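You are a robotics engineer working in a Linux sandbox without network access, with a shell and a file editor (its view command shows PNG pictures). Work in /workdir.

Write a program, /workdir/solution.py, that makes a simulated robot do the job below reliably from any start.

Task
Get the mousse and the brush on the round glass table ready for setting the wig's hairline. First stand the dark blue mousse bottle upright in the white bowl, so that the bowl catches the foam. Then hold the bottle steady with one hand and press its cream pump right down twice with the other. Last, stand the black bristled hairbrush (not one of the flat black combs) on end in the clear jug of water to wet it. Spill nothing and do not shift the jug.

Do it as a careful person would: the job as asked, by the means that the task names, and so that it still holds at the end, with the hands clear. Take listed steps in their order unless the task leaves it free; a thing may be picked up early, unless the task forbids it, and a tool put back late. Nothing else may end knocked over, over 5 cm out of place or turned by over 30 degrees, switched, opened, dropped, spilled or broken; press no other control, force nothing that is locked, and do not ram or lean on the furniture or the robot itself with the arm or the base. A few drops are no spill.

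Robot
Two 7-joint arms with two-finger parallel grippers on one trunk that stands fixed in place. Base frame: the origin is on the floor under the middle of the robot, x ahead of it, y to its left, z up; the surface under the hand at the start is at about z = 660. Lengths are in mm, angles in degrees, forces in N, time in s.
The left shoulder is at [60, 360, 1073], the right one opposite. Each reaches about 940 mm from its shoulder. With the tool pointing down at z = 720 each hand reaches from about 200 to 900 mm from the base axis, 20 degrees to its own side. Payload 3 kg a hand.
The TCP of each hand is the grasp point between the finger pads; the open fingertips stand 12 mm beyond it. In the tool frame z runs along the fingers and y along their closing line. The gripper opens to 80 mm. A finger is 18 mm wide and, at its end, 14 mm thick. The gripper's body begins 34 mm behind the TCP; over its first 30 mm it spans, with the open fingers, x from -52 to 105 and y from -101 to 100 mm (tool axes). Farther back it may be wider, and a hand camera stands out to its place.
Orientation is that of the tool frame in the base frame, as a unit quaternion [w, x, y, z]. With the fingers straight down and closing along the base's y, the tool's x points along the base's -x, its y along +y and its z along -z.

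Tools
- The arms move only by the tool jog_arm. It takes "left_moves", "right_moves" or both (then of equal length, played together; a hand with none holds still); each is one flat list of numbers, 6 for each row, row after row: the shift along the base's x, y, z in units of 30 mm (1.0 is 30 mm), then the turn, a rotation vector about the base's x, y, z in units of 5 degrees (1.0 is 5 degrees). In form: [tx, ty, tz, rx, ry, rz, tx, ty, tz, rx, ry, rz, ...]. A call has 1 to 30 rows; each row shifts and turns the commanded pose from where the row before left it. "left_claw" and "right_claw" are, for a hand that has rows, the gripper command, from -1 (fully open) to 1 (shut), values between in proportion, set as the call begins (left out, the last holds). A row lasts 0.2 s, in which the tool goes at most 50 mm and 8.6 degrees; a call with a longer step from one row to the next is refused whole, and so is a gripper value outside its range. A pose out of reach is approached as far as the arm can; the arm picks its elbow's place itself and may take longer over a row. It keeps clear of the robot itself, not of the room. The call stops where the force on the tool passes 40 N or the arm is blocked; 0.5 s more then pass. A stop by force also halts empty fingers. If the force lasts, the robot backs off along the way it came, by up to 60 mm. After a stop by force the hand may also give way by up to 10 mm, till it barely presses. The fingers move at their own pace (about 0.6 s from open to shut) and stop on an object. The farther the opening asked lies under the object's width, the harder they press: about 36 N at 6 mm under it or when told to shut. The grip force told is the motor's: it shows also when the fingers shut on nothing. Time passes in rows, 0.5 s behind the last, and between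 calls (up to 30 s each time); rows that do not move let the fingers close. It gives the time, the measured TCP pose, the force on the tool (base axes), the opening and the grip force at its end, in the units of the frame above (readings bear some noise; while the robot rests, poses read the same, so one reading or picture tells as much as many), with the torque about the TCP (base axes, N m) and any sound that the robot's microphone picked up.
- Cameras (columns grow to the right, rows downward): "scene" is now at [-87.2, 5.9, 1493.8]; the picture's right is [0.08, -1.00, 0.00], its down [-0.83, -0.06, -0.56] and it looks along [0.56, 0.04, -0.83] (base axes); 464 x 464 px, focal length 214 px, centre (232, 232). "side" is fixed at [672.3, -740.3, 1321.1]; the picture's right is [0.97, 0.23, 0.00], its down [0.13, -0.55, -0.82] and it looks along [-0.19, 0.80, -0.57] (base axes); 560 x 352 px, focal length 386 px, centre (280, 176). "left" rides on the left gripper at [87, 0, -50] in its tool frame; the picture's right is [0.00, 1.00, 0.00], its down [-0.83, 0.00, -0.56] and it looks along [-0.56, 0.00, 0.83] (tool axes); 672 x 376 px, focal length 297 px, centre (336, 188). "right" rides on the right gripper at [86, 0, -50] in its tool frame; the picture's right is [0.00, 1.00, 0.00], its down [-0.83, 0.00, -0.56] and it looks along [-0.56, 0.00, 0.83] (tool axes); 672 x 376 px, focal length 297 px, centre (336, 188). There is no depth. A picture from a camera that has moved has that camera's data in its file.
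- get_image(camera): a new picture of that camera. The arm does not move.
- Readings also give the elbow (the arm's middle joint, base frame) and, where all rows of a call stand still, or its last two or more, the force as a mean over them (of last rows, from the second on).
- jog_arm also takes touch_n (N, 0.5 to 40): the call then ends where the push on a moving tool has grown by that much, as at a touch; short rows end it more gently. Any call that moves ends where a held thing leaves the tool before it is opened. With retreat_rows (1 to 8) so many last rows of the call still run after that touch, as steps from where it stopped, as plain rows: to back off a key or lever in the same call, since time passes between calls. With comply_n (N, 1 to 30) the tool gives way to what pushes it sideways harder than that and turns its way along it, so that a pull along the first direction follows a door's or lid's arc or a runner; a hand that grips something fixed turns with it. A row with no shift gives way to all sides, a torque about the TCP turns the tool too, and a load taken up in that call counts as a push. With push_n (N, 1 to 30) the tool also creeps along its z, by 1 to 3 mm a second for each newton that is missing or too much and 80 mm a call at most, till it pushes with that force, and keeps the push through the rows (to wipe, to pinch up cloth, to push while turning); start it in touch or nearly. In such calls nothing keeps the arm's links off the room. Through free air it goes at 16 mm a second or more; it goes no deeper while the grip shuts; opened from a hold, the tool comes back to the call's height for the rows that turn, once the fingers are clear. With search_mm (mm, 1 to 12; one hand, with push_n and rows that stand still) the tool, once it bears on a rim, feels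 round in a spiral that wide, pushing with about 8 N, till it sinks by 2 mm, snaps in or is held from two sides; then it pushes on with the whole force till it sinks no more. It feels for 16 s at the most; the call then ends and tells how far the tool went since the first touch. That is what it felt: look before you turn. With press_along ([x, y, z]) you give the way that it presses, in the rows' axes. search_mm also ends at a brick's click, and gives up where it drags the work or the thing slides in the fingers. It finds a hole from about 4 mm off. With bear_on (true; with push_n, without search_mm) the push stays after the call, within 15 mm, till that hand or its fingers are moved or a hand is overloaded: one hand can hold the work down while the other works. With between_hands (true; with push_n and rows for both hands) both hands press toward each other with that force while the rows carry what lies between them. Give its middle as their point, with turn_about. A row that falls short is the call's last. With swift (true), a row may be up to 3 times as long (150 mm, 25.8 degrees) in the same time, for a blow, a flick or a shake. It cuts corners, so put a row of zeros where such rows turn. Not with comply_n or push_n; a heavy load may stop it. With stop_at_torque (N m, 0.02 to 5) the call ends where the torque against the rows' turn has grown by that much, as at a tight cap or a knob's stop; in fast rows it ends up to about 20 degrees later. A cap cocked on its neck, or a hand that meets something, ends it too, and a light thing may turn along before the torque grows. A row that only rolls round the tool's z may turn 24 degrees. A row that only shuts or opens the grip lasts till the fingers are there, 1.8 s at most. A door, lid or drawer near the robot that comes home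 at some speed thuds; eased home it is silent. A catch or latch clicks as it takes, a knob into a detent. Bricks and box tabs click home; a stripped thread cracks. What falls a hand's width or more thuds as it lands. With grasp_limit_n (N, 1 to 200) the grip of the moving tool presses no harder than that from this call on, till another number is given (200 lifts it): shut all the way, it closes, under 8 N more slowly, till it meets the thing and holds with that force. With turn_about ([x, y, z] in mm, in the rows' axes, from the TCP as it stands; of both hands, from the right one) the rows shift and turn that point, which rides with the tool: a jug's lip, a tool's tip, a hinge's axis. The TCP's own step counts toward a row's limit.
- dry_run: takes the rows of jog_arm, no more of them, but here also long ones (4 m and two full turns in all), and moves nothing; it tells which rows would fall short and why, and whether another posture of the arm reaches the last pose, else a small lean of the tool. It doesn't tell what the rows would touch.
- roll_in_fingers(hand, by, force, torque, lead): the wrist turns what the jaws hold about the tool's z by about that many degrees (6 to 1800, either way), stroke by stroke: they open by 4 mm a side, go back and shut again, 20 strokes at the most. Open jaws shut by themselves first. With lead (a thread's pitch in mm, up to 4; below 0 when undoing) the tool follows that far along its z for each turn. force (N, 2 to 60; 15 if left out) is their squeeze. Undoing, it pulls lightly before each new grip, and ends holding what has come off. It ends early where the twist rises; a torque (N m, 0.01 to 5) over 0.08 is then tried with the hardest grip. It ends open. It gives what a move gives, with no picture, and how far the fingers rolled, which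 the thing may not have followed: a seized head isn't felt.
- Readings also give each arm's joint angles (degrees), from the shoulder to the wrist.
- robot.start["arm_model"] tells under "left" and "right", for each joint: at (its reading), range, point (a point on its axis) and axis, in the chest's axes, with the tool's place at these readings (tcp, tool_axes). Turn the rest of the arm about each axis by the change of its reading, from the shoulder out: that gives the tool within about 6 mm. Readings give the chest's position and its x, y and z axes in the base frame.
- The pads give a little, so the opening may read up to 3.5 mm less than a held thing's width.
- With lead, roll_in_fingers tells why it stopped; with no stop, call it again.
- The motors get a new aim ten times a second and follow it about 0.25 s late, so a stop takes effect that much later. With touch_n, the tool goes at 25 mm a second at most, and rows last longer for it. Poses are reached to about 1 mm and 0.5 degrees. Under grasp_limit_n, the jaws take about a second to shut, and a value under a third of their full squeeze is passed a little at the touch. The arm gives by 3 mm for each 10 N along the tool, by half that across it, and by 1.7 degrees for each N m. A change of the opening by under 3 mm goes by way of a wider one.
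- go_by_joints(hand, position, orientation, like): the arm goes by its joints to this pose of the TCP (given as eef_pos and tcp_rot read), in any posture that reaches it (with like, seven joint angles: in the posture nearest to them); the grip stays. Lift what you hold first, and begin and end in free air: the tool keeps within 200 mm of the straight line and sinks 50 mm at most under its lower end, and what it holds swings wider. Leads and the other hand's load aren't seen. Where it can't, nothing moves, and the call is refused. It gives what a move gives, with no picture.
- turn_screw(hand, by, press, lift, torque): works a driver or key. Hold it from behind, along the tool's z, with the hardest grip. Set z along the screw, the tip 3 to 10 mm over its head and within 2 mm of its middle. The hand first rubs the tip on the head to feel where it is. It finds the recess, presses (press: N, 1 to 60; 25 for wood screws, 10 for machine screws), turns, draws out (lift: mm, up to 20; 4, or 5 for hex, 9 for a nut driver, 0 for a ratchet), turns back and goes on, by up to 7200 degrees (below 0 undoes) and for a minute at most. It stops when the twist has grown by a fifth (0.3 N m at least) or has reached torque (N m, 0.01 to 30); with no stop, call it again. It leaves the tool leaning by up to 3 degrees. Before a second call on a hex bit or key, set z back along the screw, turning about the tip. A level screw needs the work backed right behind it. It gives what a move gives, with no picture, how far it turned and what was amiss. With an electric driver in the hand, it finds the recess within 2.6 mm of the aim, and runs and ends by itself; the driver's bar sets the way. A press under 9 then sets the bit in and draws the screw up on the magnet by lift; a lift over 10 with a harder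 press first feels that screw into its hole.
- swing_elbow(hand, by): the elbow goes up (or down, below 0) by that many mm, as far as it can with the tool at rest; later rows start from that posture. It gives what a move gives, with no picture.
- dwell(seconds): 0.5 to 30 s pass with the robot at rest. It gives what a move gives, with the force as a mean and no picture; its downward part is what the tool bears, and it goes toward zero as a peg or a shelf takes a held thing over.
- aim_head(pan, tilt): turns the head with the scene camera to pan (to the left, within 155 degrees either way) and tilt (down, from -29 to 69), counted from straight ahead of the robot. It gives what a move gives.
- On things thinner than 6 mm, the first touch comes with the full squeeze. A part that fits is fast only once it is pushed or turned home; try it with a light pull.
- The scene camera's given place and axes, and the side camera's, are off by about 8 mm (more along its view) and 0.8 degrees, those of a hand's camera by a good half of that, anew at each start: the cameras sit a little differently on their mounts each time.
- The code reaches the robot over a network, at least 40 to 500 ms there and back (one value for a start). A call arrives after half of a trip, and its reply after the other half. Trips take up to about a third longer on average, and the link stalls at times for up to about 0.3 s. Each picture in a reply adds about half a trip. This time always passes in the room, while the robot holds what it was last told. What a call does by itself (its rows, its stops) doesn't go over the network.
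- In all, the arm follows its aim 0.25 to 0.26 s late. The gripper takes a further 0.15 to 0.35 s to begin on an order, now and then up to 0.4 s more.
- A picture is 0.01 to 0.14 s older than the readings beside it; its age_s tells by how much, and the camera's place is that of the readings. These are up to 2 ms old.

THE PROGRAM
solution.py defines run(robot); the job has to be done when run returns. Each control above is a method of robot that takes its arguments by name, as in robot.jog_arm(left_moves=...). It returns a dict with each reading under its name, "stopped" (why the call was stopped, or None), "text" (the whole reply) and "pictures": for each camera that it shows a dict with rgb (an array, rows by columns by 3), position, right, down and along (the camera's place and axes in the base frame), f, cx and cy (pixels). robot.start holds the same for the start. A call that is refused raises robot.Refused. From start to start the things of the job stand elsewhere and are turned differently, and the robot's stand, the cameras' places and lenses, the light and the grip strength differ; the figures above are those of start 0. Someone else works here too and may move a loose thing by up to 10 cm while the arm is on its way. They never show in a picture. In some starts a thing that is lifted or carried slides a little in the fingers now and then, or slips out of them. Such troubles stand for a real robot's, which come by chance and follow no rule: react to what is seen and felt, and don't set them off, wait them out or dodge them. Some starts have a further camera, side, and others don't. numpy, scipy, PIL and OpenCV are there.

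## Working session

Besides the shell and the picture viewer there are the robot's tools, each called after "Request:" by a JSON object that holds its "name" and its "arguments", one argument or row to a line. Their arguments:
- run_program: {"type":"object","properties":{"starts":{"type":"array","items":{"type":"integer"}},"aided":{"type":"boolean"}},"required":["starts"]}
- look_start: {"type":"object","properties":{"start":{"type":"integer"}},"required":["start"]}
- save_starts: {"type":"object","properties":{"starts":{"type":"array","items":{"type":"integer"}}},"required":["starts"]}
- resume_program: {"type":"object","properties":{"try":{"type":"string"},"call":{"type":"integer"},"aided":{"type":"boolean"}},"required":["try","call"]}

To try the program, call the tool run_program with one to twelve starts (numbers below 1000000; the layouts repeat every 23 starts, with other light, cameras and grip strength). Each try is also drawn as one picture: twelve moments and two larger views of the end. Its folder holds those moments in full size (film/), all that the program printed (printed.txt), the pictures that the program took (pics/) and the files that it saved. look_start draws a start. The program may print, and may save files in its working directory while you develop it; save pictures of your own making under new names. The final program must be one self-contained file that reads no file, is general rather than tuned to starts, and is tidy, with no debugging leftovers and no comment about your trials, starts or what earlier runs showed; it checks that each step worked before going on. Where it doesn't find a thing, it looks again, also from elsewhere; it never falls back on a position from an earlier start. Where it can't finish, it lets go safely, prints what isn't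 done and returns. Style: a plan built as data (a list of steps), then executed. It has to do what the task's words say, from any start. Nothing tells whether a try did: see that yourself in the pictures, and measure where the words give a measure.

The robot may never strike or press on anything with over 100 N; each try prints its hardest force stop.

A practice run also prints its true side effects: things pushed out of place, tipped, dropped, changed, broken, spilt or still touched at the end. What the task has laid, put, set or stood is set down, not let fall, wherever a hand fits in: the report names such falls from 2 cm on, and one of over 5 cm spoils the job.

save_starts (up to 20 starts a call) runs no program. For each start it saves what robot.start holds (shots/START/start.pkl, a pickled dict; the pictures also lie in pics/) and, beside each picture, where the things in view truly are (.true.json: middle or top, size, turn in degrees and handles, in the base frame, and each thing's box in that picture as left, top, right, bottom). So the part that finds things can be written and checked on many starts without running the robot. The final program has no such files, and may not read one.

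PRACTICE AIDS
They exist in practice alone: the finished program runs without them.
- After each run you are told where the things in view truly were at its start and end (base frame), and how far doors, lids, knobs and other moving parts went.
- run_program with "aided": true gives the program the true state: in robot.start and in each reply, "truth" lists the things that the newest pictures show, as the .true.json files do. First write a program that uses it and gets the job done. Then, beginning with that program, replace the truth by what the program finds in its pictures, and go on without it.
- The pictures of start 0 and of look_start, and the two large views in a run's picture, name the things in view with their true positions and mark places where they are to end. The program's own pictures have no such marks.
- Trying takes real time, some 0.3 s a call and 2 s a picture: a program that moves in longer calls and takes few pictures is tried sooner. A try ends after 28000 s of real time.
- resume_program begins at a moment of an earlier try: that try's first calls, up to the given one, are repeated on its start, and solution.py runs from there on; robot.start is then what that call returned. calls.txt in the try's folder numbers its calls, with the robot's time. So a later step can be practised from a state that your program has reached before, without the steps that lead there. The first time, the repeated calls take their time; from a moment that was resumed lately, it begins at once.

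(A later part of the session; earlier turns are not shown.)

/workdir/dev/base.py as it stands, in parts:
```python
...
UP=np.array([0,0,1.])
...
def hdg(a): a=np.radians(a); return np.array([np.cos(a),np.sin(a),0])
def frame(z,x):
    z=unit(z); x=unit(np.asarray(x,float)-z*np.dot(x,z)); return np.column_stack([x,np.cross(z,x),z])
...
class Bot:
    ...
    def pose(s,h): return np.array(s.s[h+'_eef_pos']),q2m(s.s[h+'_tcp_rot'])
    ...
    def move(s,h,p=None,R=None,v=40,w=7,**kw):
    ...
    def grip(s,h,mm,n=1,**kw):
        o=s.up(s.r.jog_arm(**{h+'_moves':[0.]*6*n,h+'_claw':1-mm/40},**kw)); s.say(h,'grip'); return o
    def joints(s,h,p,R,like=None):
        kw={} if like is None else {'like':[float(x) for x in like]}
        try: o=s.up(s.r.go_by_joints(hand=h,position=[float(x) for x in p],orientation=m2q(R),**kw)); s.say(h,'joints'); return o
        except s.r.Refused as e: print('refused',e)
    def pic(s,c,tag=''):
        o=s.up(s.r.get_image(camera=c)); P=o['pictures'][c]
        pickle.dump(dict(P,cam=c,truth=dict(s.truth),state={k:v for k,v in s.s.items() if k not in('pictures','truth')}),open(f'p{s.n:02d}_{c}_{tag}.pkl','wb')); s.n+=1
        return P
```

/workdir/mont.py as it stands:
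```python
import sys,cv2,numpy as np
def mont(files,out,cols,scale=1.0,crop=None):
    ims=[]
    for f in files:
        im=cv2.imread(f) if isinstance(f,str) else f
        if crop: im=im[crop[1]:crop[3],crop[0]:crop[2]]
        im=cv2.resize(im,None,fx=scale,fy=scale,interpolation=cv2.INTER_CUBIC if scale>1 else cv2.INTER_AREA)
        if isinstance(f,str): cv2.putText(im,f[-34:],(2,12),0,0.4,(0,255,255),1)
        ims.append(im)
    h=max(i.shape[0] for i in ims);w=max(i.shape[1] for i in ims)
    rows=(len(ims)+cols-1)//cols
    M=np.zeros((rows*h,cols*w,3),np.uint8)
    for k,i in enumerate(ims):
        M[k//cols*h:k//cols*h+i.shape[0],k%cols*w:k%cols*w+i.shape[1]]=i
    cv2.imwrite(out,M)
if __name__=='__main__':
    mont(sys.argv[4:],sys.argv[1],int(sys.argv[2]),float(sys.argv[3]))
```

View /workdir/v/a.png

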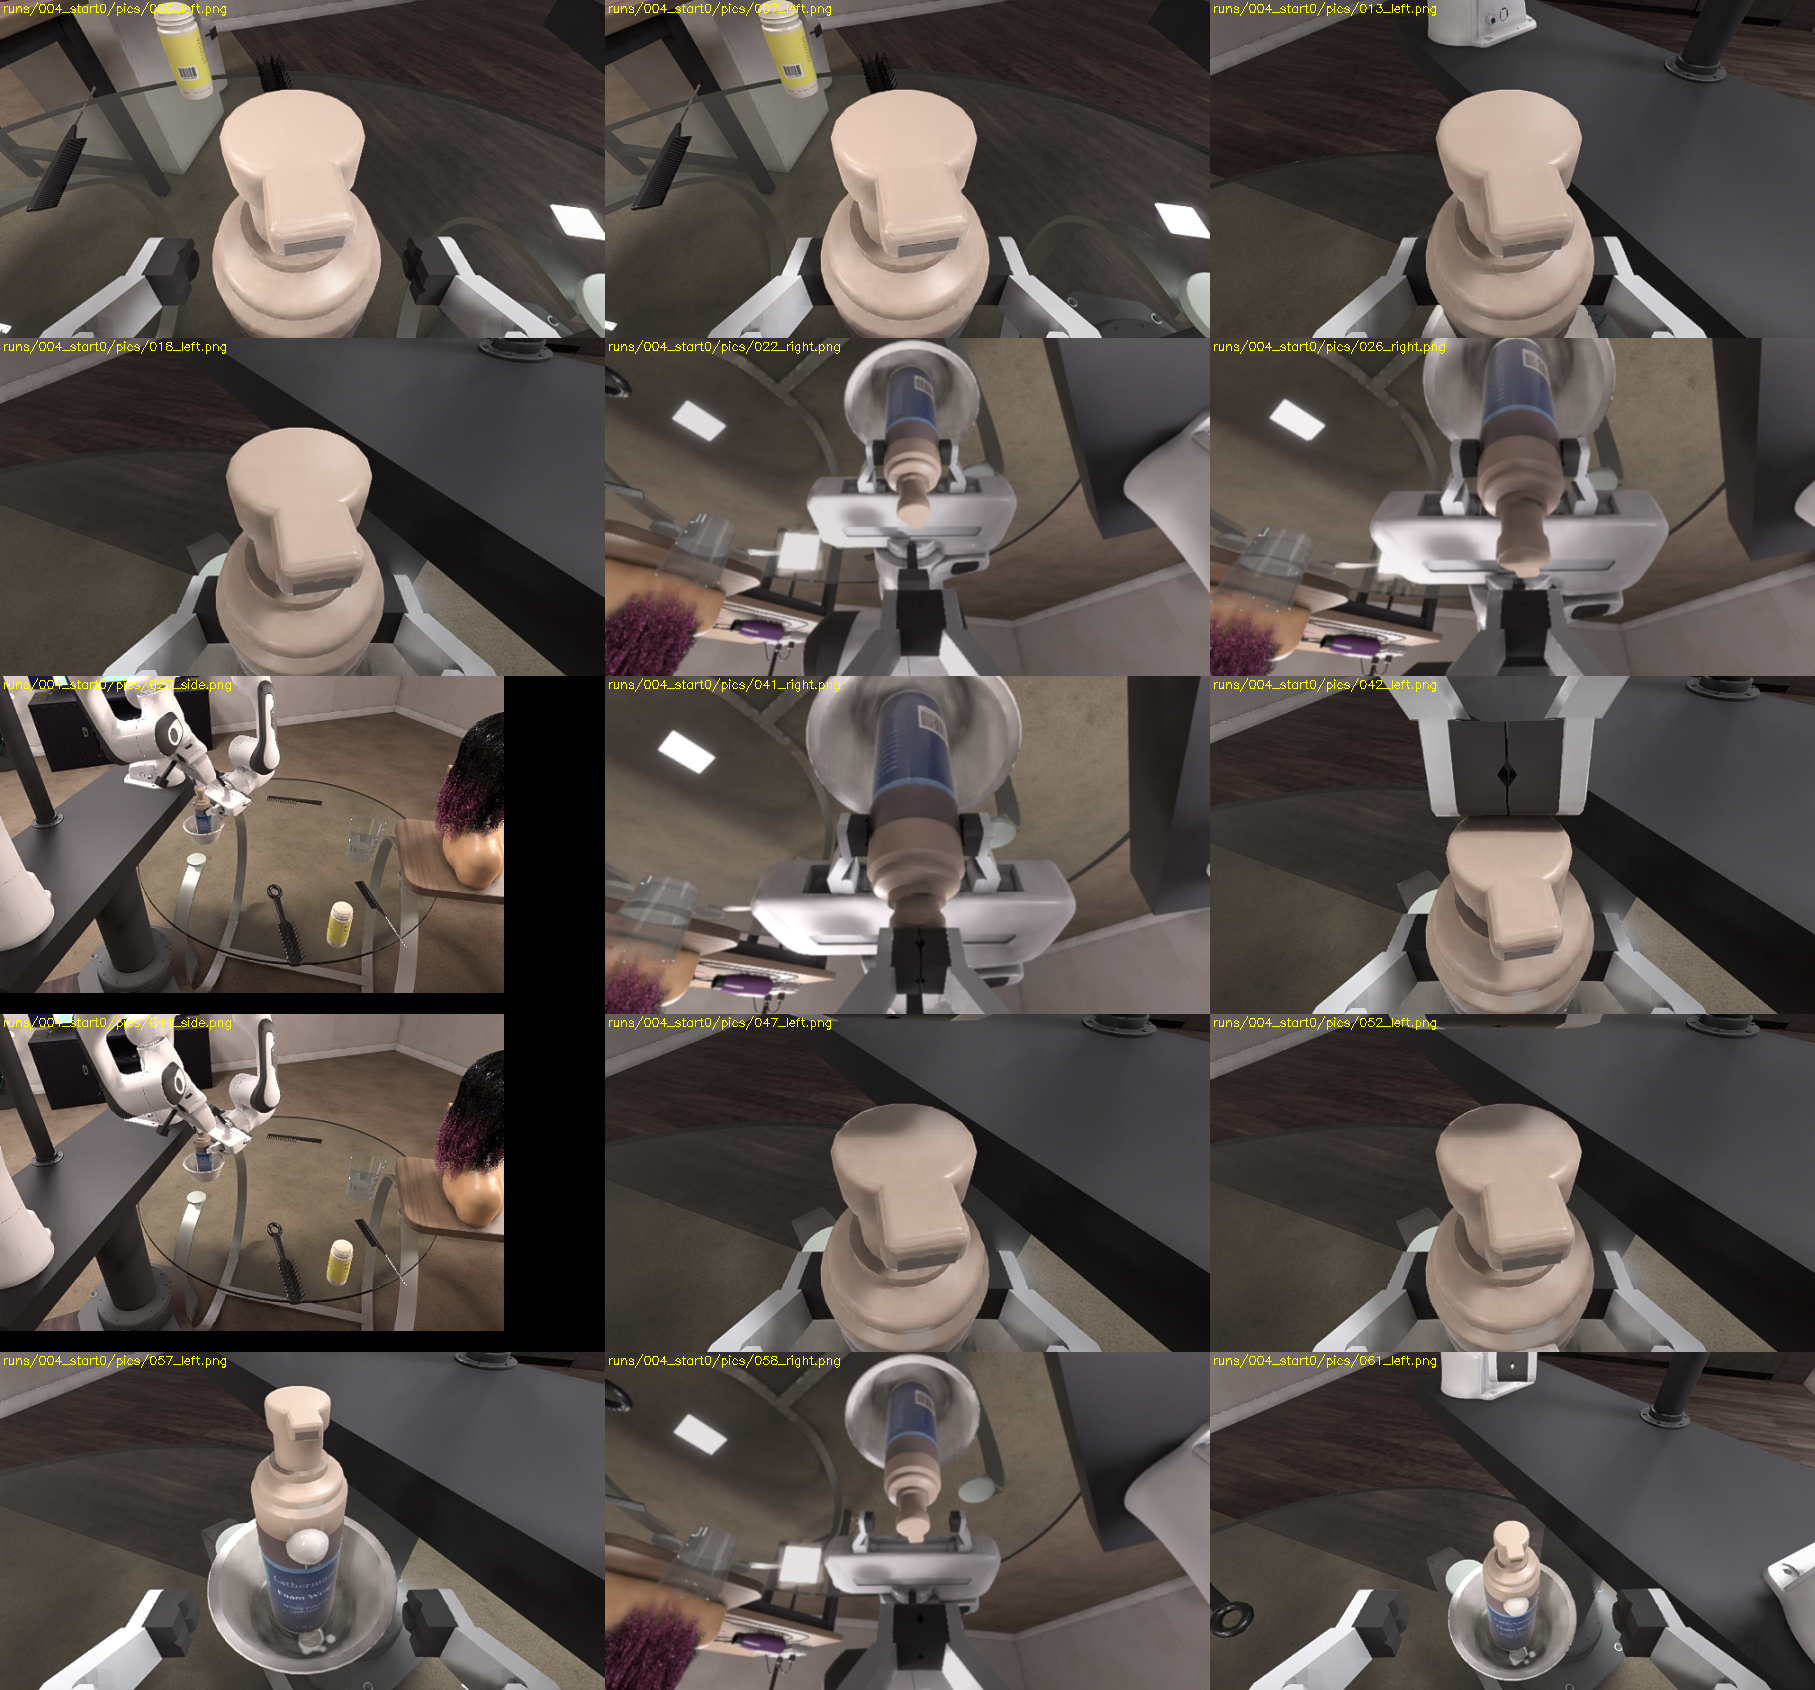

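```bash
cd /workdir; ls runs/004_start0/*.pkl | tr '\n' ' ' | sed 's#runs/004_start0/##g'; python3 -c "
import sys;sys.path.insert(0,'dev')
from viz import *
r='runs/004_start0/'
a=cv2.imread(r+'pics/057_left.png')[20:376,200:460];b=cv2.imread(r+'pics/061_left.png')[180:368,260:400]
c=cv2.imread(r+'pics/062_side.png')[110:200,190:270]
mont([cv2.resize(a,None,fx=2,fy=2,interpolation=2),cv2.resize(b,None,fx=3.8,fy=3.8,interpolation=2),cv2.resize(c,None,fx=6,fy=6,interpolation=2)],'v/a.png',3)
"
```

```text
p00_left_.pkl p01_left_.pkl p02_left_.pkl p03_scene_.pkl p04_left_.pkl p05_right_.pkl p06_side_.pkl p07_right_.pkl p08_side_.pkl p09_right_.pkl p10_left_.pkl p11_side_.pkl p12_right_.pkl p13_left_.pkl p14_right_.pkl p15_left_.pkl p16_left_.pkl p17_right_.pkl p18_left_.pkl p19_side_.pkl 
```

View /workdir/v/a.png

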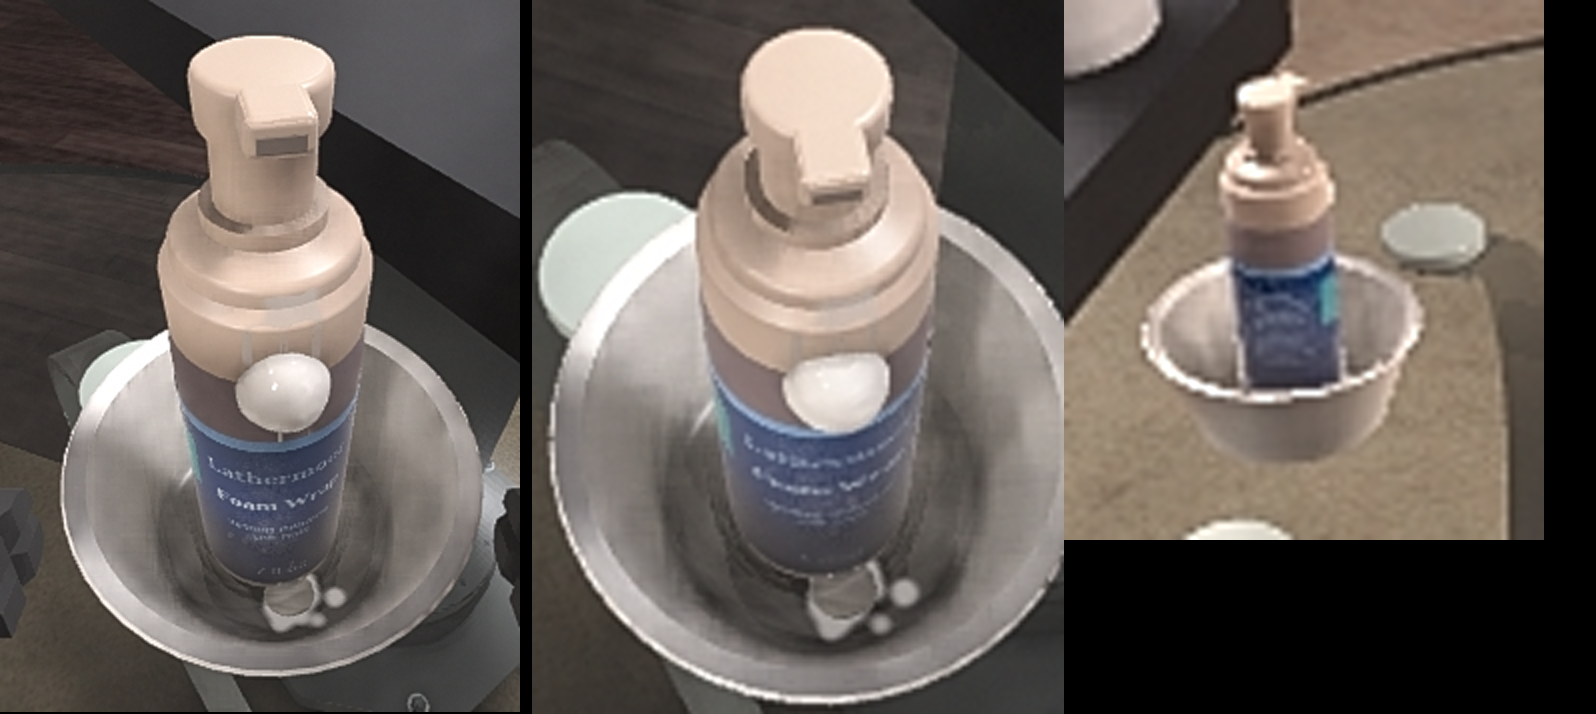

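```bash
cd /workdir; cat dev/base.py > solution.py; cat >> solution.py <<'E'
def sidef(h,t): return frame(hdg(h)*np.cos(np.radians(t))-UP*np.sin(np.radians(t)),UP)
def run(robot):
    b=Bot(robot)
    T=lambda n:print('   ',{k:v for k,v in b.truth[n].items() if k!='box'})
    v={602:3,492:6}.get(int(robot.start['left_eef_pos'][0]),12)
    bot=np.array([529,98,766.]); bowl=np.array([291,139,770.])
    R=sidef(95,12)
    b.move('left',[550,400,1000])
    b.joints('right',bot-hdg(95)*90+UP*100,R,[30,40,-20,130,-90,70,0])
    b.move('right',bot-hdg(95)*70,R); b.move('right',bot-hdg(95)*2,R,v=15)
    b.grip('right',0)
    b.move('right',bot+UP*85,R,v=20)
    a=hdg(130);R=sidef(130,12)
    b.move('right',bowl-a*2+UP*80,R,v=25)
    b.move('right',bowl-a*2+UP*12,R,v=15)
    o=b.move('right',bowl-a*2-UP*8,R,v=2,touch_n=3);T('foam mousse bottle')
    Rp=frame(-UP*np.cos(.26)-a*np.sin(.26),a)
    top=np.array([291,139,837.])
    b.grip('left',0)
    b.joints('left',top+UP*90+a*30,Rp); b.pic('left')
    b.move('left',top+UP*22+a*4,Rp,v=15)
    for k in range(2):
        b.move('left',top-UP*6+a*4,Rp,v=v);T('foam mousse pump');b.pic('left')
        b.move('left',top+UP*22+a*4,Rp,v=6);T('foam mousse pump')
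    b.pic('left');robot.dwell(seconds=20);b.pic('left')
    b.move('left',top+UP*90+a*30,Rp)
    b.grip('right',80)
    b.move('right',bowl-a*70+UP*15,R,v=15)
    print('v',v,'\n'*30+' '*1800)
E
```

```text
(no output)
```

Request:
{"name": "run_program", "arguments": {
  "starts": [0,23,46],
  "aided": true
}}

```text
start 0: the program ran to its end; ended at 66 s after 25 calls; force stops 1, the hardest at 48 N; side effects: none; picture: runs/005_start0/film.png
truly, at the start (base frame, mm): foam mousse bottle middle [529.0, 98.0, 733.0], turned -161.0 degrees; tint bowl top [291.0, 139.0, 664.0], turned 50.0 degrees; foam mousse pump middle [529.0, 99.0, 821.0], slid to -0.0 (shut 0.0, open 13.0); vent brush middle [599.0, -151.0, 671.0], turned -67.0 degrees; water jug middle [787.0, 161.0, 717.0], turned 39.0 degrees; yellow stick wax middle [727.0, -177.0, 760.0], slid to 8.0 (shut 0.0, open 8.0); yellow hair wax stick middle [727.0, -177.0, 718.0], turned 68.0 degrees; yellow wax stick twist base middle [727.0, -177.0, 666.0], turned to 540.0 degrees (shut 0.0, open 540.0); wide-tooth comb middle [540.0, 443.0, 663.0], turned -180.0 degrees; hair lock middle [976.0, 200.0, 873.0]; hair lock middle [984.0, 224.0, 873.0]; hair lock middle [978.0, 175.0, 873.0]; hair lock middle [1002.0, 244.0, 871.0]; hair lock middle [991.0, 152.0, 872.0]; hair lock middle [1027.0, 258.0, 874.0]
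truly, at the end (base frame, mm): foam mousse bottle middle [293.0, 138.0, 737.0], turned -126.0 degrees; tint bowl top [291.0, 139.0, 664.0], turned 50.0 degrees; foam mousse pump middle [292.0, 139.0, 825.0], slid to -0.0 (shut 0.0, open 13.0); vent brush middle [599.0, -151.0, 671.0], turned -67.0 degrees; water jug middle [787.0, 161.0, 717.0], turned 39.0 degrees; tint bowl middle [291.0, 139.0, 689.0], turned 50.0 degrees; wide-tooth comb middle [540.0, 443.0, 663.0], turned -180.0 degrees
truly, parts that move: foam mousse pump slides from 0 (shut) to 13 (open) mm: -0 at the start, -0 to 13 on the way, -0 at the end; yellow stick wax slides from 0 (shut) to 8 (open) mm: 8 at the start, 8 to 8 on the way, 8 at the end; yellow wax stick twist base turns from 0 (shut) to 540 (open) degrees: 540 at the start, 540 to 540 on the way, 540 at the end
02.1] None
    {'name': 'foam mousse pump', 'centre': [290.0, 141.0, 825.0], 'handles': [[291.0, 140.0, 837.0]], 'moves': 'slides', 'axis': [0.01, -0.01, -1.0], 'now': -0.0, 'shut_open': [0.0, 13.0]}
move err 1.4 0.3 left t 61.8 [272.8, 161.9, 926.1] F [0.6, -0.8, -0.1] M [-0.01, 0.0, -0.01] op 0.0 0.1 q [114.6, -28.3, -55.1, 159.6, 127.2, -32.7, -126.0] None
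grip right t 64.1 [293.1, 137.9, 768.5] F [0.6, -0.7, 1.3] M [-0.01, 0.0, -0.02] op 80.1 0.1 q [-14.9, 79.4, 58.4, 122.6, 31.0, 29.5, 42.2] None
move err 1.6 0.4 right t 65.9 [336.0, 86.6, 784.0] F [-0.4, -0.9, -0.2] M [-0.03, 0.02, 0.01] op 80.1 0.0 q [-21.7, 72.9, 57.1, 124.8, 29.6, 36.6, 43.5] None
v 3

start 23: the program ran to its end; ended at 58 s after 25 calls; force stops 1, the hardest at 40 N; side effects: mousse tipped; picture: runs/005_start23/film.png
truly, at the start (base frame, mm): foam mousse bottle middle [529.0, 98.0, 733.0], turned -161.0 degrees; tint bowl top [291.0, 139.0, 664.0], turned 50.0 degrees; foam mousse pump middle [529.0, 99.0, 821.0], slid to -0.0 (shut 0.0, open 13.0); vent brush middle [599.0, -151.0, 671.0], turned -67.0 degrees; water jug middle [787.0, 161.0, 717.0], turned 39.0 degrees; yellow stick wax middle [727.0, -177.0, 760.0], slid to 8.0 (shut 0.0, open 8.0); yellow hair wax stick middle [727.0, -177.0, 718.0], turned 68.0 degrees; yellow wax stick twist base middle [727.0, -177.0, 666.0], turned to 540.0 degrees (shut 0.0, open 540.0)
truly, at the end (base frame, mm): foam mousse bottle middle [459.0, 122.0, 685.0], turned -105.0 degrees; tint bowl top [291.0, 139.0, 664.0], turned 50.0 degrees; foam mousse pump middle [374.0, 147.0, 684.0], slid to -0.0 (shut 0.0, open 13.0); vent brush middle [599.0, -151.0, 671.0], turned -67.0 degrees; water jug middle [787.0, 161.0, 717.0], turned 39.0 degrees; tint bowl middle [291.0, 139.0, 689.0], turned 50.0 degrees; wide-tooth comb middle [540.0, 443.0, 663.0], turned -180.0 degrees
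truly, parts that move: foam mousse pump slides from 0 (shut) to 13 (open) mm: -0 at the start, -0 to -0 on the way, -0 at the end; yellow stick wax slides from 0 (shut) to 8 (open) mm: 8 at the start, 8 to 8 on the way, 8 at the end; yellow wax stick twist base turns from 0 (shut) to 540 (open) degrees: 540 at the start, 540 to 540 on the way, 540 at the end
.7] None
    {'name': 'foam mousse pump', 'centre': [374.0, 147.0, 684.0], 'handles': [[362.0, 149.0, 685.0]], 'moves': 'slides', 'axis': [0.96, -0.26, 0.0], 'now': -0.0, 'shut_open': [0.0, 13.0]}
move err 1.8 0.3 left t 54.7 [271.3, 163.6, 927.6] F [0.5, 0.3, 0.1] M [-0.01, -0.02, 0.01] op 0.2 17.0 q [113.4, -28.0, -54.1, 159.4, 128.6, -32.8, -127.3] None
grip right t 55.9 [291.8, 138.4, 761.4] F [-0.8, -0.3, 0.4] M [-0.01, -0.02, -0.03] op 79.8 0.0 q [-14.6, 80.1, 58.1, 122.5, 30.3, 28.3, 42.1] None
move err 1.3 0.3 right t 57.5 [334.9, 84.8, 784.8] F [-0.3, 0.5, -0.1] M [-0.04, 0.01, -0.03] op 79.8 0.0 q [-22.6, 73.9, 57.5, 125.1, 27.7, 36.4, 44.2] None
v 6

start 46: the program ran to its end; ended at 56 s after 25 calls; force stops 2, the hardest at 40 N; side effects: none; picture: runs/005_start46/film.png
truly, at the start (base frame, mm): foam mousse bottle middle [529.0, 98.0, 733.0], turned -161.0 degrees; tint bowl top [291.0, 139.0, 664.0], turned 50.0 degrees; foam mousse pump middle [529.0, 99.0, 821.0], slid to -0.0 (shut 0.0, open 13.0); vent brush middle [599.0, -151.0, 671.0], turned -67.0 degrees; water jug middle [787.0, 161.0, 717.0], turned 39.0 degrees; yellow stick wax middle [727.0, -177.0, 760.0], slid to 8.0 (shut 0.0, open 8.0); yellow hair wax stick middle [727.0, -177.0, 718.0], turned 68.0 degrees; wide-tooth comb middle [540.0, 443.0, 663.0], turned -180.0 degrees; yellow wax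 stick twist base middle [727.0, -177.0, 666.0], turned to 540.0 degrees (shut 0.0, open 540.0)
truly, at the end (base frame, mm): foam mousse bottle middle [296.0, 136.0, 737.0], turned -127.0 degrees; tint bowl top [292.0, 139.0, 664.0], turned 49.0 degrees; foam mousse pump middle [294.0, 137.0, 825.0], slid to -0.0 (shut 0.0, open 13.0); vent brush middle [599.0, -151.0, 671.0], turned -67.0 degrees; water jug middle [787.0, 161.0, 717.0], turned 39.0 degrees; tint bowl middle [292.0, 139.0, 689.0], turned 49.0 degrees; wide-tooth comb middle [540.0, 443.0, 663.0], turned -180.0 degrees
truly, parts that move: foam mousse pump slides from 0 (shut) to 13 (open) mm: -0 at the start, -0 to 13 on the way, -0 at the end; yellow stick wax slides from 0 (shut) to 8 (open) mm: 8 at the start, 8 to 8 on the way, 8 at the end; yellow wax stick twist base turns from 0 (shut) to 540 (open) degrees: 540 at the start, 540 to 540 on the way, 540 at the end
9, -100.4] None
    {'name': 'foam mousse pump', 'centre': [296.0, 138.0, 825.0], 'handles': [[297.0, 137.0, 837.0]], 'moves': 'slides', 'axis': [-0.01, 0.0, -1.0], 'now': -0.0, 'shut_open': [0.0, 13.0]}
move err 2.4 0.2 left t 53.3 [274.0, 162.2, 927.7] F [0.8, 0.0, -1.1] M [0.03, 0.03, 0.02] op 0.1 0.1 q [114.3, -28.5, -55.5, 159.0, 128.0, -33.0, -127.5] None
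grip right t 54.4 [296.6, 136.7, 767.4] F [0.2, 0.2, 0.3] M [-0.03, -0.04, -0.04] op 80.2 0.1 q [-14.4, 78.3, 58.0, 122.4, 32.8, 29.7, 40.8] None
move err 1.7 0.1 right t 56.0 [336.8, 84.5, 786.2] F [0.1, -0.9, -0.1] M [0.01, 0.0, 0.0] op 80.2 0.0 q [-21.4, 71.8, 56.7, 124.7, 31.1, 37.7, 42.4] None
v 12
```

```bash
cd /workdir; for s in 0 46; do grep -v '^ *$' runs/005_start$s/printed.txt | sed -n '9,20p' | sed "s/'centre.*'now'//" | cut -c1-250; echo; done;  sed -n 5,8p runs/005_start23/printed.txt | cut -c1-350; python3 -c "
import glob
from mont import mont
f=[]
for s in [0,46,23]: f+=[x for x in sorted(glob.glob(f'runs/005_start{s}/pics/*.png')) if '000_' not in x]
mont(f[:11],'v/a.png',5,1.3,(200,0,470,300))
"
```

```text
move err 6.2 0.3 right t 19.6 [292.5, 138.6, 768.1] F [-0.4, 0.3, 0.1] M [0.02, 0.04, 0.0] op 48.5 35.6 q [-14.6, 79.0, 58.5, 122.8, 30.9, 28.9, 42.4] stopped in row 9 (right hand): the force on the tool changed by as much as was asked; the commanded
    {'name': 'foam mousse bottle', 'centre': [291.0, 140.0, 737.0], 'size': [49.0, 49.0, 146.0], 'yaw': -126.0, 'tilt': 0, 'foot_top_z': [664.0, 810.0]}
grip left t 21.4 [549.2, 399.6, 1000.4] F [1.0, 0.1, 0.1] M [0.0, 0.01, -0.01] op 0.0 28.2 q [-1.5, -4.5, -3.1, 135.1, -0.3, 49.4, -4.4] None
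joints left t 25.6 [271.4, 162.0, 926.6] F [1.4, -1.0, 0.7] M [0.03, -0.01, -0.01] op 0.0 27.7 q [113.2, -27.3, -54.2, 159.1, 129.5, -32.1, -128.2] None
move err 1.1 0.2 left t 28.0 [288.0, 141.8, 858.0] F [-0.1, -0.3, 0.0] M [0.02, 0.0, -0.02] op 0.0 27.8 q [144.7, -9.9, -87.6, 156.8, 126.6, -14.1, -123.0] None
move err 6.2 0.3 left t 31.5 [289.1, 142.1, 837.2] F [-1.0, 1.2, 34.9] M [0.15, 0.13, 0.03] op 0.0 27.6 q [140.3, 4.6, -78.0, 164.8, 99.8, 1.0, -86.6] None
    {'name': 'foam mousse pump', : 13.0, 'shut_open': [0.0, 13.0]}
move err 4.0 0.4 left t 33.6 [288.5, 140.7, 855.2] F [0.5, -0.4, 0.5] M [0.04, -0.02, 0.0] op 0.0 28.2 q [141.7, -15.1, -81.9, 162.6, 102.8, -17.3, -97.8] None
    {'name': 'foam mousse pump', : -0.0, 'shut_open': [0.0, 13.0]}
move err 7.7 0.2 left t 36.7 [288.9, 140.9, 838.6] F [-0.8, -3.6, 9.6] M [-0.05, 0.15, -0.02] op 0.7 2.6 q [141.4, 2.5, -79.3, 165.0, 98.2, -0.7, -85.9] stopped in row 9 (left hand): the force on the tool passed its limit at 48 N (the readings are fr
    {'name': 'foam mousse pump', : 12.3, 'shut_open': [0.0, 13.0]}
move err 1.6 0.3 left t 38.8 [289.5, 143.3, 858.8] F [-0.2, 0.5, -0.8] M [0.02, -0.05, 0.01] op 0.0 0.0 q [140.8, -15.8, -81.4, 161.5, 106.6, -18.7, -102.1] None

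move err 6.6 0.1 right t 17.6 [293.3, 137.2, 768.5] F [0.0, 0.0, -0.6] M [-0.02, -0.01, -0.01] op 48.1 25.8 q [-14.3, 78.2, 58.1, 122.7, 32.8, 29.5, 40.9] stopped in row 10 (right hand): the force on the tool changed by as much as was asked; the comm
    {'name': 'foam mousse bottle', 'centre': [293.0, 137.0, 737.0], 'size': [49.0, 49.0, 146.0], 'yaw': -126.0, 'tilt': 0, 'foot_top_z': [664.0, 810.0]}
grip left t 19.0 [551.5, 401.2, 998.9] F [0.3, -1.0, 0.3] M [-0.06, 0.04, 0.04] op 0.0 20.5 q [-1.3, -3.9, -3.5, 134.7, -0.3, 49.3, -4.5] None
joints left t 23.0 [270.8, 162.0, 926.4] F [-0.9, 1.0, 0.0] M [-0.02, 0.0, 0.0] op 0.0 20.5 q [112.5, -26.7, -53.8, 158.8, 130.7, -31.6, -129.5] None
move err 0.6 0.3 left t 24.7 [288.4, 141.5, 858.8] F [0.5, -0.5, -0.4] M [-0.01, 0.05, 0.01] op 0.0 21.0 q [144.5, -9.1, -87.6, 156.5, 128.6, -13.7, -125.0] None
move err 7.4 0.4 left t 26.8 [289.5, 142.1, 838.3] F [-0.1, -0.6, 10.2] M [-0.02, -0.03, 0.01] op 0.0 0.1 q [141.2, 4.0, -79.1, 164.8, 99.8, 0.4, -87.0] stopped in row 3 (left hand): the force on the tool passed its limit at 40 N (the readings are fr
    {'name': 'foam mousse pump', : 12.5, 'shut_open': [0.0, 13.0]}
move err 1.2 0.2 left t 28.3 [288.9, 141.7, 858.0] F [-0.1, -0.1, -0.3] M [-0.01, -0.02, -0.01] op 0.0 0.1 q [140.9, -17.8, -81.3, 162.5, 102.5, -19.9, -98.4] None
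    {'name': 'foam mousse pump', : -0.0, 'shut_open': [0.0, 13.0]}
move err 7.5 0.4 left t 29.7 [289.5, 140.3, 838.2] F [2.5, -1.6, 10.2] M [0.03, 0.11, -0.02] op 1.3 3.4 q [147.0, 5.4, -84.5, 165.3, 97.4, 2.3, -83.7] stopped in row 3 (left hand): the force on the tool passed its limit at 40 N (the readings are from
    {'name': 'foam mousse pump', : 13.0, 'shut_open': [0.0, 13.0]}
move err 1.9 0.2 left t 31.2 [287.9, 142.9, 857.4] F [-0.6, 0.0, -0.7] M [0.03, 0.0, -0.01] op 0.1 0.1 q [140.4, -15.3, -80.8, 162.2, 105.3, -17.9, -100.4] None

grip right t 9.7 [529.9, 96.3, 766.3] F [0.0, -0.1, -0.9] M [0.02, -0.03, -0.03] op 48.5 22.4 q [-26.9, 90.4, 65.4, 109.6, 37.0, 14.8, 40.6] None
move err 47.9 0.4 right t 11.0 [529.4, 97.1, 803.1] F [0.1, -1.2, -0.1] M [0.05, 0.02, 0.01] op 50.4 0.1 q [-28.2, 87.1, 68.0, 113.0, 38.7, 13.0, 42.1] stopped in row 4 (right hand): the force on the tool passed its limit at 40 N (the readings are from after the stop); the commanded pose is now the measured one
move err 1.0 0.1 right t 13.6 [293.0, 137.5, 850.7] F [-0.3, -0.3, 0.2] M [0.02, 0.0, -0.02] op 50.6 0.1 q [-19.9, 71.9, 66.4, 129.7, 32.5, 28.2, 48.4] None
move err 0.7 0.5 right t 15.2 [291.8, 137.2, 782.5] F [0.5, 1.4, 0.7] M [-0.04, 0.01, -0.02] op 50.6 0.1 q [-15.9, 78.3, 59.7, 124.2, 30.6, 29.1, 43.5] None
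```

View /workdir/v/a.png

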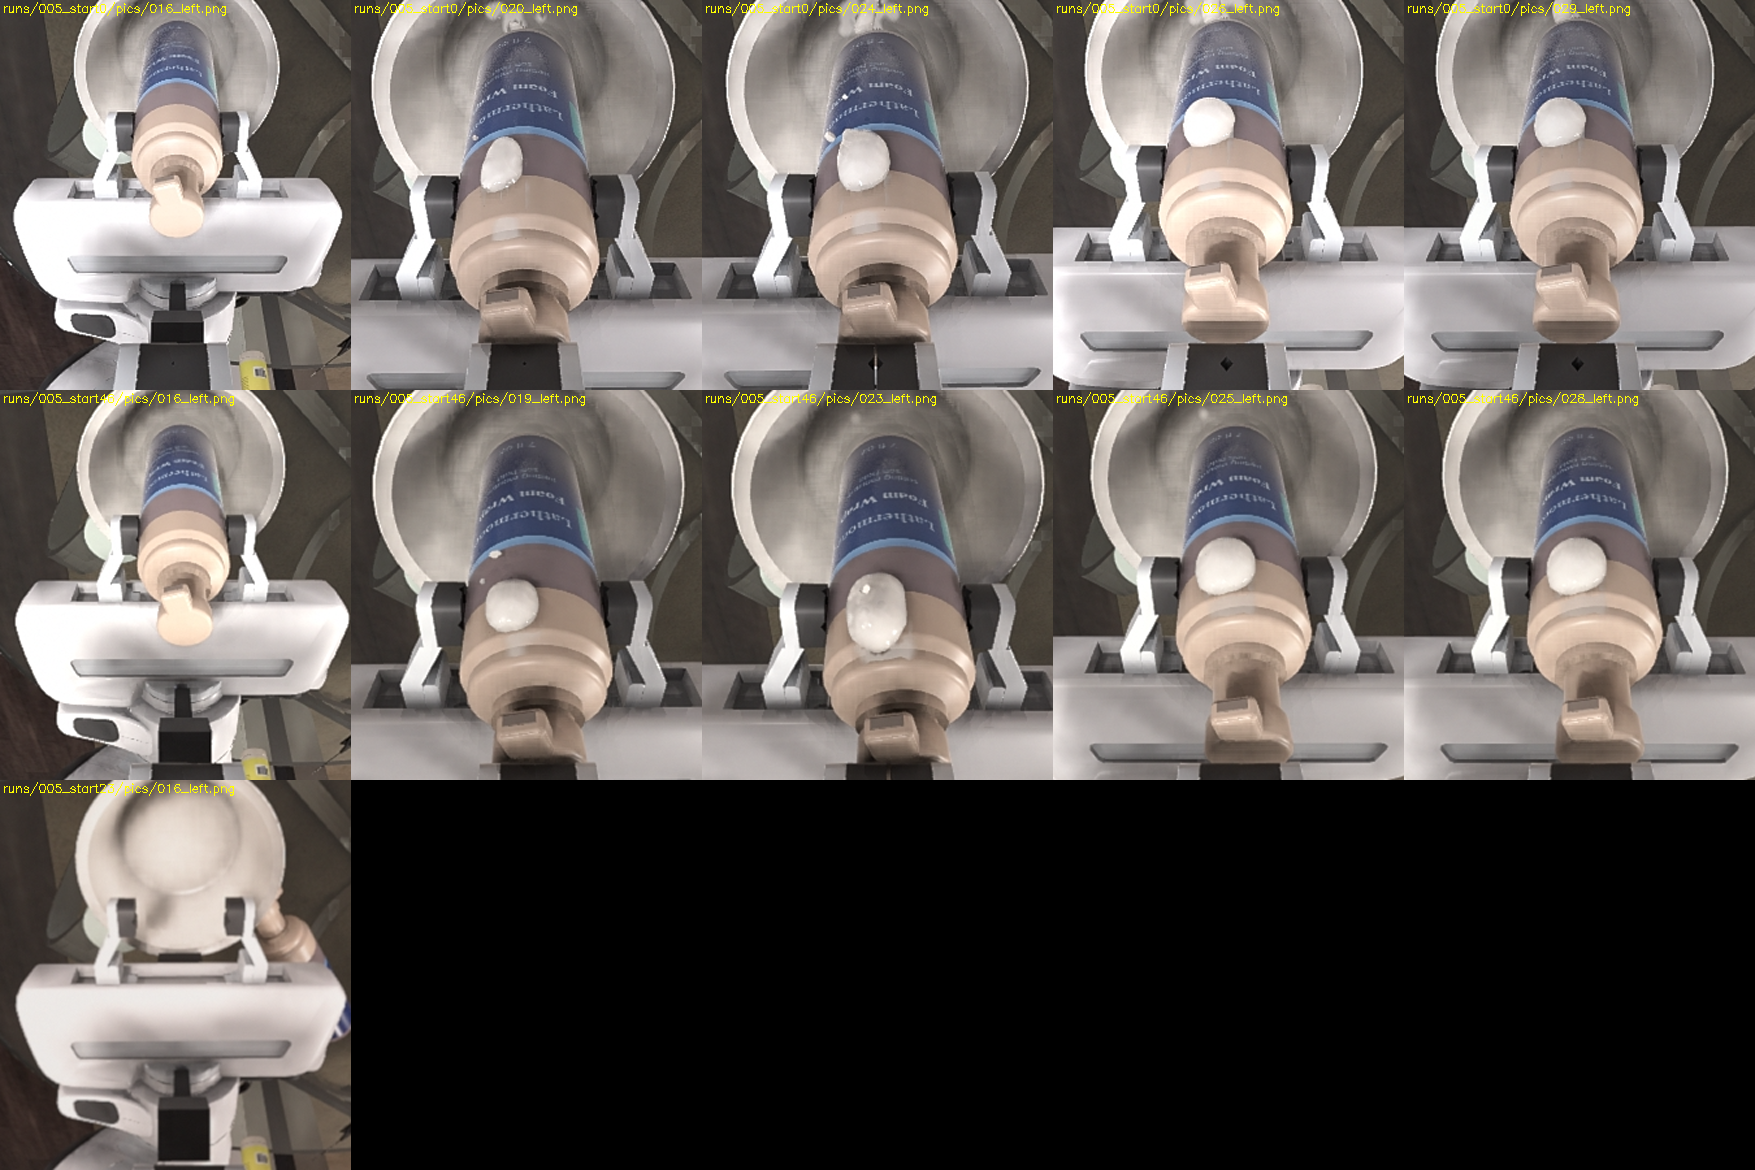

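```bash
cd /workdir; head -8 runs/005_start23/calls.txt; cat dev/base.py > solution.py; cat >> solution.py <<'E'
def run(robot):
    b=Bot(robot)
    T=lambda n:print('   ',{k:v for k,v in b.truth[n].items() if k!='box'})
    print(robot.start['text'][-420:]); b.pic('right'); b.pic('side'); T('foam mousse bottle')
    b.grip('right',80);T('foam mousse bottle')
    p,R=b.pose('right'); p[2]=766
    b.move('right',p,v=10);b.grip('right',0);T('foam mousse bottle')
    b.move('right',p+UP*85,v=20);T('foam mousse bottle')
E
```

```text
1 1.4 s jog_arm
2 5.0 s go_by_joints
3 6.2 s jog_arm
4 7.8 s jog_arm
5 9.7 s jog_arm
6 11.0 s jog_arm
7 13.6 s jog_arm
8 15.2 s jog_arm
```

Request:
{"name": "resume_program", "arguments": {
  "try": "005_start23",
  "call": 6,
  "aided": true
}}

```text
start 23: the program ran to its end; ended at 18 s after 6 calls; force stops 1, the hardest at 40 N; side effects: none; picture: runs/006_start23/film.png
truly, at the start (base frame, mm): foam mousse bottle middle [529.0, 98.0, 733.0], turned -161.0 degrees; tint bowl top [291.0, 139.0, 664.0], turned 50.0 degrees; foam mousse pump middle [529.0, 99.0, 821.0], slid to -0.0 (shut 0.0, open 13.0); vent brush middle [599.0, -151.0, 671.0], turned -67.0 degrees; water jug middle [787.0, 161.0, 717.0], turned 39.0 degrees; yellow stick wax middle [727.0, -177.0, 760.0], slid to 8.0 (shut 0.0, open 8.0); yellow hair wax stick middle [727.0, -177.0, 718.0], turned 68.0 degrees; yellow wax stick twist base middle [727.0, -177.0, 666.0], turned to 540.0 degrees (shut 0.0, open 540.0)
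truly, at the end (base frame, mm): foam mousse bottle middle [526.0, 98.0, 733.0], turned -165.0 degrees; tint bowl top [291.0, 139.0, 664.0], turned 50.0 degrees; foam mousse pump middle [527.0, 99.0, 821.0], slid to -0.0 (shut 0.0, open 13.0); vent brush middle [599.0, -151.0, 671.0], turned -67.0 degrees; water jug middle [787.0, 161.0, 717.0], turned 39.0 degrees; tint bowl middle [291.0, 139.0, 689.0], turned 50.0 degrees; wide-tooth comb middle [540.0, 443.0, 663.0], turned -180.0 degrees; yellow stick wax middle [727.0, -177.0, 760.0], slid to 8.0 (shut 0.0, open 8.0); tail comb middle [825.0, -64.0, 662.0], turned 115.0 degrees; yellow hair wax stick middle [727.0, -177.0, 718.0], turned 68.0 degrees; yellow wax stick twist base middle [727.0, -177.0, 666.0], turned to 540.0 degrees (shut 0.0, open 540.0)
truly, parts that move: foam mousse pump slides from 0 (shut) to 13 (open) mm: -0 at the start, -0 to -0 on the way, -0 at the end; yellow stick wax slides from 0 (shut) to 8 (open) mm: 8 at the start, 8 to 8 on the way, 8 at the end; yellow wax stick twist base turns from 0 (shut) to 540 (open) degrees: 540 at the start, 540 to 540 on the way, 540 at the end
bow: [376.0, -444.7, 1058.9]
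right joints allow a turn about the tool's z of: [90.0, -280.0]
chest position: [-0.1, -0.0, 1072.8]
chest axes: [[1.0, 0.0, 0.0], [0.0, 1.0, 0.0], [0.0, 0.0, 1.0]]
head pan, tilt: [-4.2, 49.1]
stops so far: 1, the hardest at 40 N
stopped in row 4 (right hand): the force on the tool passed its limit at 40 N (the readings are from after the stop); the commanded pose is now the measured one
    {'name': 'foam mousse bottle', 'centre': [531.0, 99.0, 733.0], 'size': [49.0, 49.0, 146.0], 'yaw': -165.0, 'tilt': 0, 'foot_top_z': [660.0, 806.0]}
grip right t 12.5 [529.5, 97.6, 803.3] F [0.2, -0.2, -0.1] M [0.03, 0.0, 0.05] op 79.1 0.1 q [-28.2, 87.2, 67.9, 112.9, 38.6, 13.2, 42.1] None
    {'name': 'foam mousse bottle', 'centre': [531.0, 99.0, 733.0], 'size': [49.0, 49.0, 146.0], 'yaw': -165.0, 'tilt': 0, 'foot_top_z': [660.0, 806.0]}
move err 0.2 0.1 right t 13.9 [529.4, 97.5, 765.9] F [-0.1, 0.3, 0.8] M [-0.03, 0.01, -0.05] op 79.1 0.0 q [-26.0, 89.1, 64.9, 109.0, 41.5, 15.7, 37.2] None
grip right t 15.6 [529.6, 97.5, 766.1] F [0.2, -0.2, -0.1] M [0.01, 0.03, -0.04] op 48.0 21.8 q [-26.0, 89.1, 64.9, 109.0, 41.5, 15.7, 37.3] None
    {'name': 'foam mousse bottle', 'centre': [530.0, 99.0, 733.0], 'size': [49.0, 49.0, 146.0], 'yaw': -165.0, 'tilt': 1, 'foot_top_z': [660.0, 807.0]}
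move err 1.9 0.2 right t 17.6 [528.1, 96.4, 850.5] F [-0.1, 0.6, -0.4] M [0.0, -0.03, 0.01] op 0.1 17.5 q [-29.1, 80.4, 70.4, 116.1, 45.1, 13.6, 42.1] None
    {'name': 'foam mousse bottle', 'centre': [525.0, 99.0, 733.0], 'size': [49.0, 49.0, 146.0], 'yaw': -165.0, 'tilt': 0, 'foot_top_z': [660.0, 806.0]}
```

```bash
cd /workdir; cat dev/base.py > solution.py; cat >> solution.py <<'E'
def run(robot):
    b=Bot(robot)
    def say(h,tag=''):
        o=b.s;t=b.truth.get('foam mousse bottle',{}); print(tag[:4],o['t'],o[h+'_eef_pos'][2],o[h+'_ft_force'][2],o[h+'_opening'],o[h+'_gripper_force'],t.get('centre'),t.get('tilt'),o['stopped'],[k for k in o if 'soun' in k or 'hear' in k])
    b.say=say
    b.pic('scene')
    p,R=b.pose('right')
    for k in range(3):
        for z in (5,15,30,50,85) if k==0 else (30,85):
            b.move('right',p+UP*z,v=5 if k<2 else 20)
        if b.s['right_opening']<40: b.grip('right',80)
        b.move('right',p,v=10); b.grip('right',80); b.grip('right',0)
E
```

```text
(no output)
```

Request:
{"name": "resume_program", "arguments": {
  "try": "005_start23",
  "call": 5,
  "aided": true
}}

```text
start 23: the program ran to its end; ended at 43 s after 20 calls; force stops 0; side effects: mousse is still touched; picture: runs/007_start23/film.png
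truly, at the start (base frame, mm): foam mousse bottle middle [529.0, 98.0, 733.0], turned -161.0 degrees; tint bowl top [291.0, 139.0, 664.0], turned 50.0 degrees; foam mousse pump middle [529.0, 99.0, 821.0], slid to -0.0 (shut 0.0, open 13.0); vent brush middle [599.0, -151.0, 671.0], turned -67.0 degrees; water jug middle [787.0, 161.0, 717.0], turned 39.0 degrees; yellow stick wax middle [727.0, -177.0, 760.0], slid to 8.0 (shut 0.0, open 8.0); yellow hair wax stick middle [727.0, -177.0, 718.0], turned 68.0 degrees; yellow wax stick twist base middle [727.0, -177.0, 666.0], turned to 540.0 degrees (shut 0.0, open 540.0)
truly, at the end (base frame, mm): foam mousse bottle middle [531.0, 96.0, 733.0], turned -165.0 degrees; tint bowl top [291.0, 139.0, 664.0], turned 50.0 degrees; foam mousse pump middle [530.0, 98.0, 821.0], slid to -0.0 (shut 0.0, open 13.0); vent brush middle [599.0, -151.0, 671.0], turned -67.0 degrees; water jug middle [787.0, 161.0, 717.0], turned 39.0 degrees; tint bowl middle [291.0, 139.0, 689.0], turned 50.0 degrees; tail comb middle [825.0, -64.0, 662.0], turned 115.0 degrees; yellow stick wax middle [727.0, -177.0, 760.0], slid to 8.0 (shut 0.0, open 8.0); yellow hair wax stick middle [727.0, -177.0, 718.0], turned 68.0 degrees; wide-tooth comb middle [540.0, 443.0, 663.0], turned -180.0 degrees; yellow wax stick twist base middle [727.0, -177.0, 666.0], turned to 540.0 degrees (shut 0.0, open 540.0)
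truly, parts that move: foam mousse pump slides from 0 (shut) to 13 (open) mm: -0 at the start, -0 to -0 on the way, -0 at the end; yellow stick wax slides from 0 (shut) to 8 (open) mm: 8 at the start, 8 to 8 on the way, 8 at the end; yellow wax stick twist base turns from 0 (shut) to 540 (open) degrees: 540 at the start, 540 to 540 on the way, 540 at the end
move 10.7 769.9 -2.5 48.6 22.4 [529.0, 99.0, 737.0] 0 None []
move 11.8 782.0 -2.9 48.6 22.1 [530.0, 97.0, 749.0] 0 None []
move 13.6 796.4 0.2 47.1 22.0 [531.0, 98.0, 734.0] 2 None []
move 15.8 815.9 1.2 26.0 22.0 [530.0, 98.0, 734.0] 2 None []
move 18.0 850.5 -2.6 23.8 21.7 [533.0, 97.0, 747.0] 2 None []
grip 19.6 850.4 -0.3 79.5 0.1 [535.0, 98.0, 733.0] 0 None []
move 21.9 766.5 -0.5 79.5 0.0 [535.0, 98.0, 733.0] 0 None []
grip 22.7 766.7 -0.5 79.5 0.0 [535.0, 98.0, 733.0] 0 None []
grip 24.6 767.0 3.2 48.6 22.2 [531.0, 97.0, 734.0] 2 None []
move 26.4 796.0 -2.2 48.6 21.6 [531.0, 97.0, 763.0] 2 None []
move 29.4 850.6 -2.6 48.6 21.8 [530.0, 97.0, 817.0] 2 None []
move 31.8 767.1 2.3 48.6 21.8 [530.0, 97.0, 734.0] 2 None []
grip 34.0 767.1 0.3 80.3 0.1 [533.0, 97.0, 733.0] 0 None []
grip 35.7 767.3 -0.5 48.2 22.3 [530.0, 97.0, 733.0] 1 None []
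move 36.7 795.3 -2.2 48.2 21.3 [530.0, 97.0, 761.0] 1 None []
move 37.9 850.8 -3.0 48.2 21.9 [530.0, 97.0, 817.0] 1 None []
move 40.3 767.2 -2.2 48.2 21.7 [531.0, 97.0, 733.0] 1 None []
grip 41.5 767.3 0.1 79.9 0.0 [532.0, 97.0, 733.0] 0 None []
grip 43.4 767.4 0.7 48.4 22.2 [531.0, 96.0, 733.0] 0 None []
```

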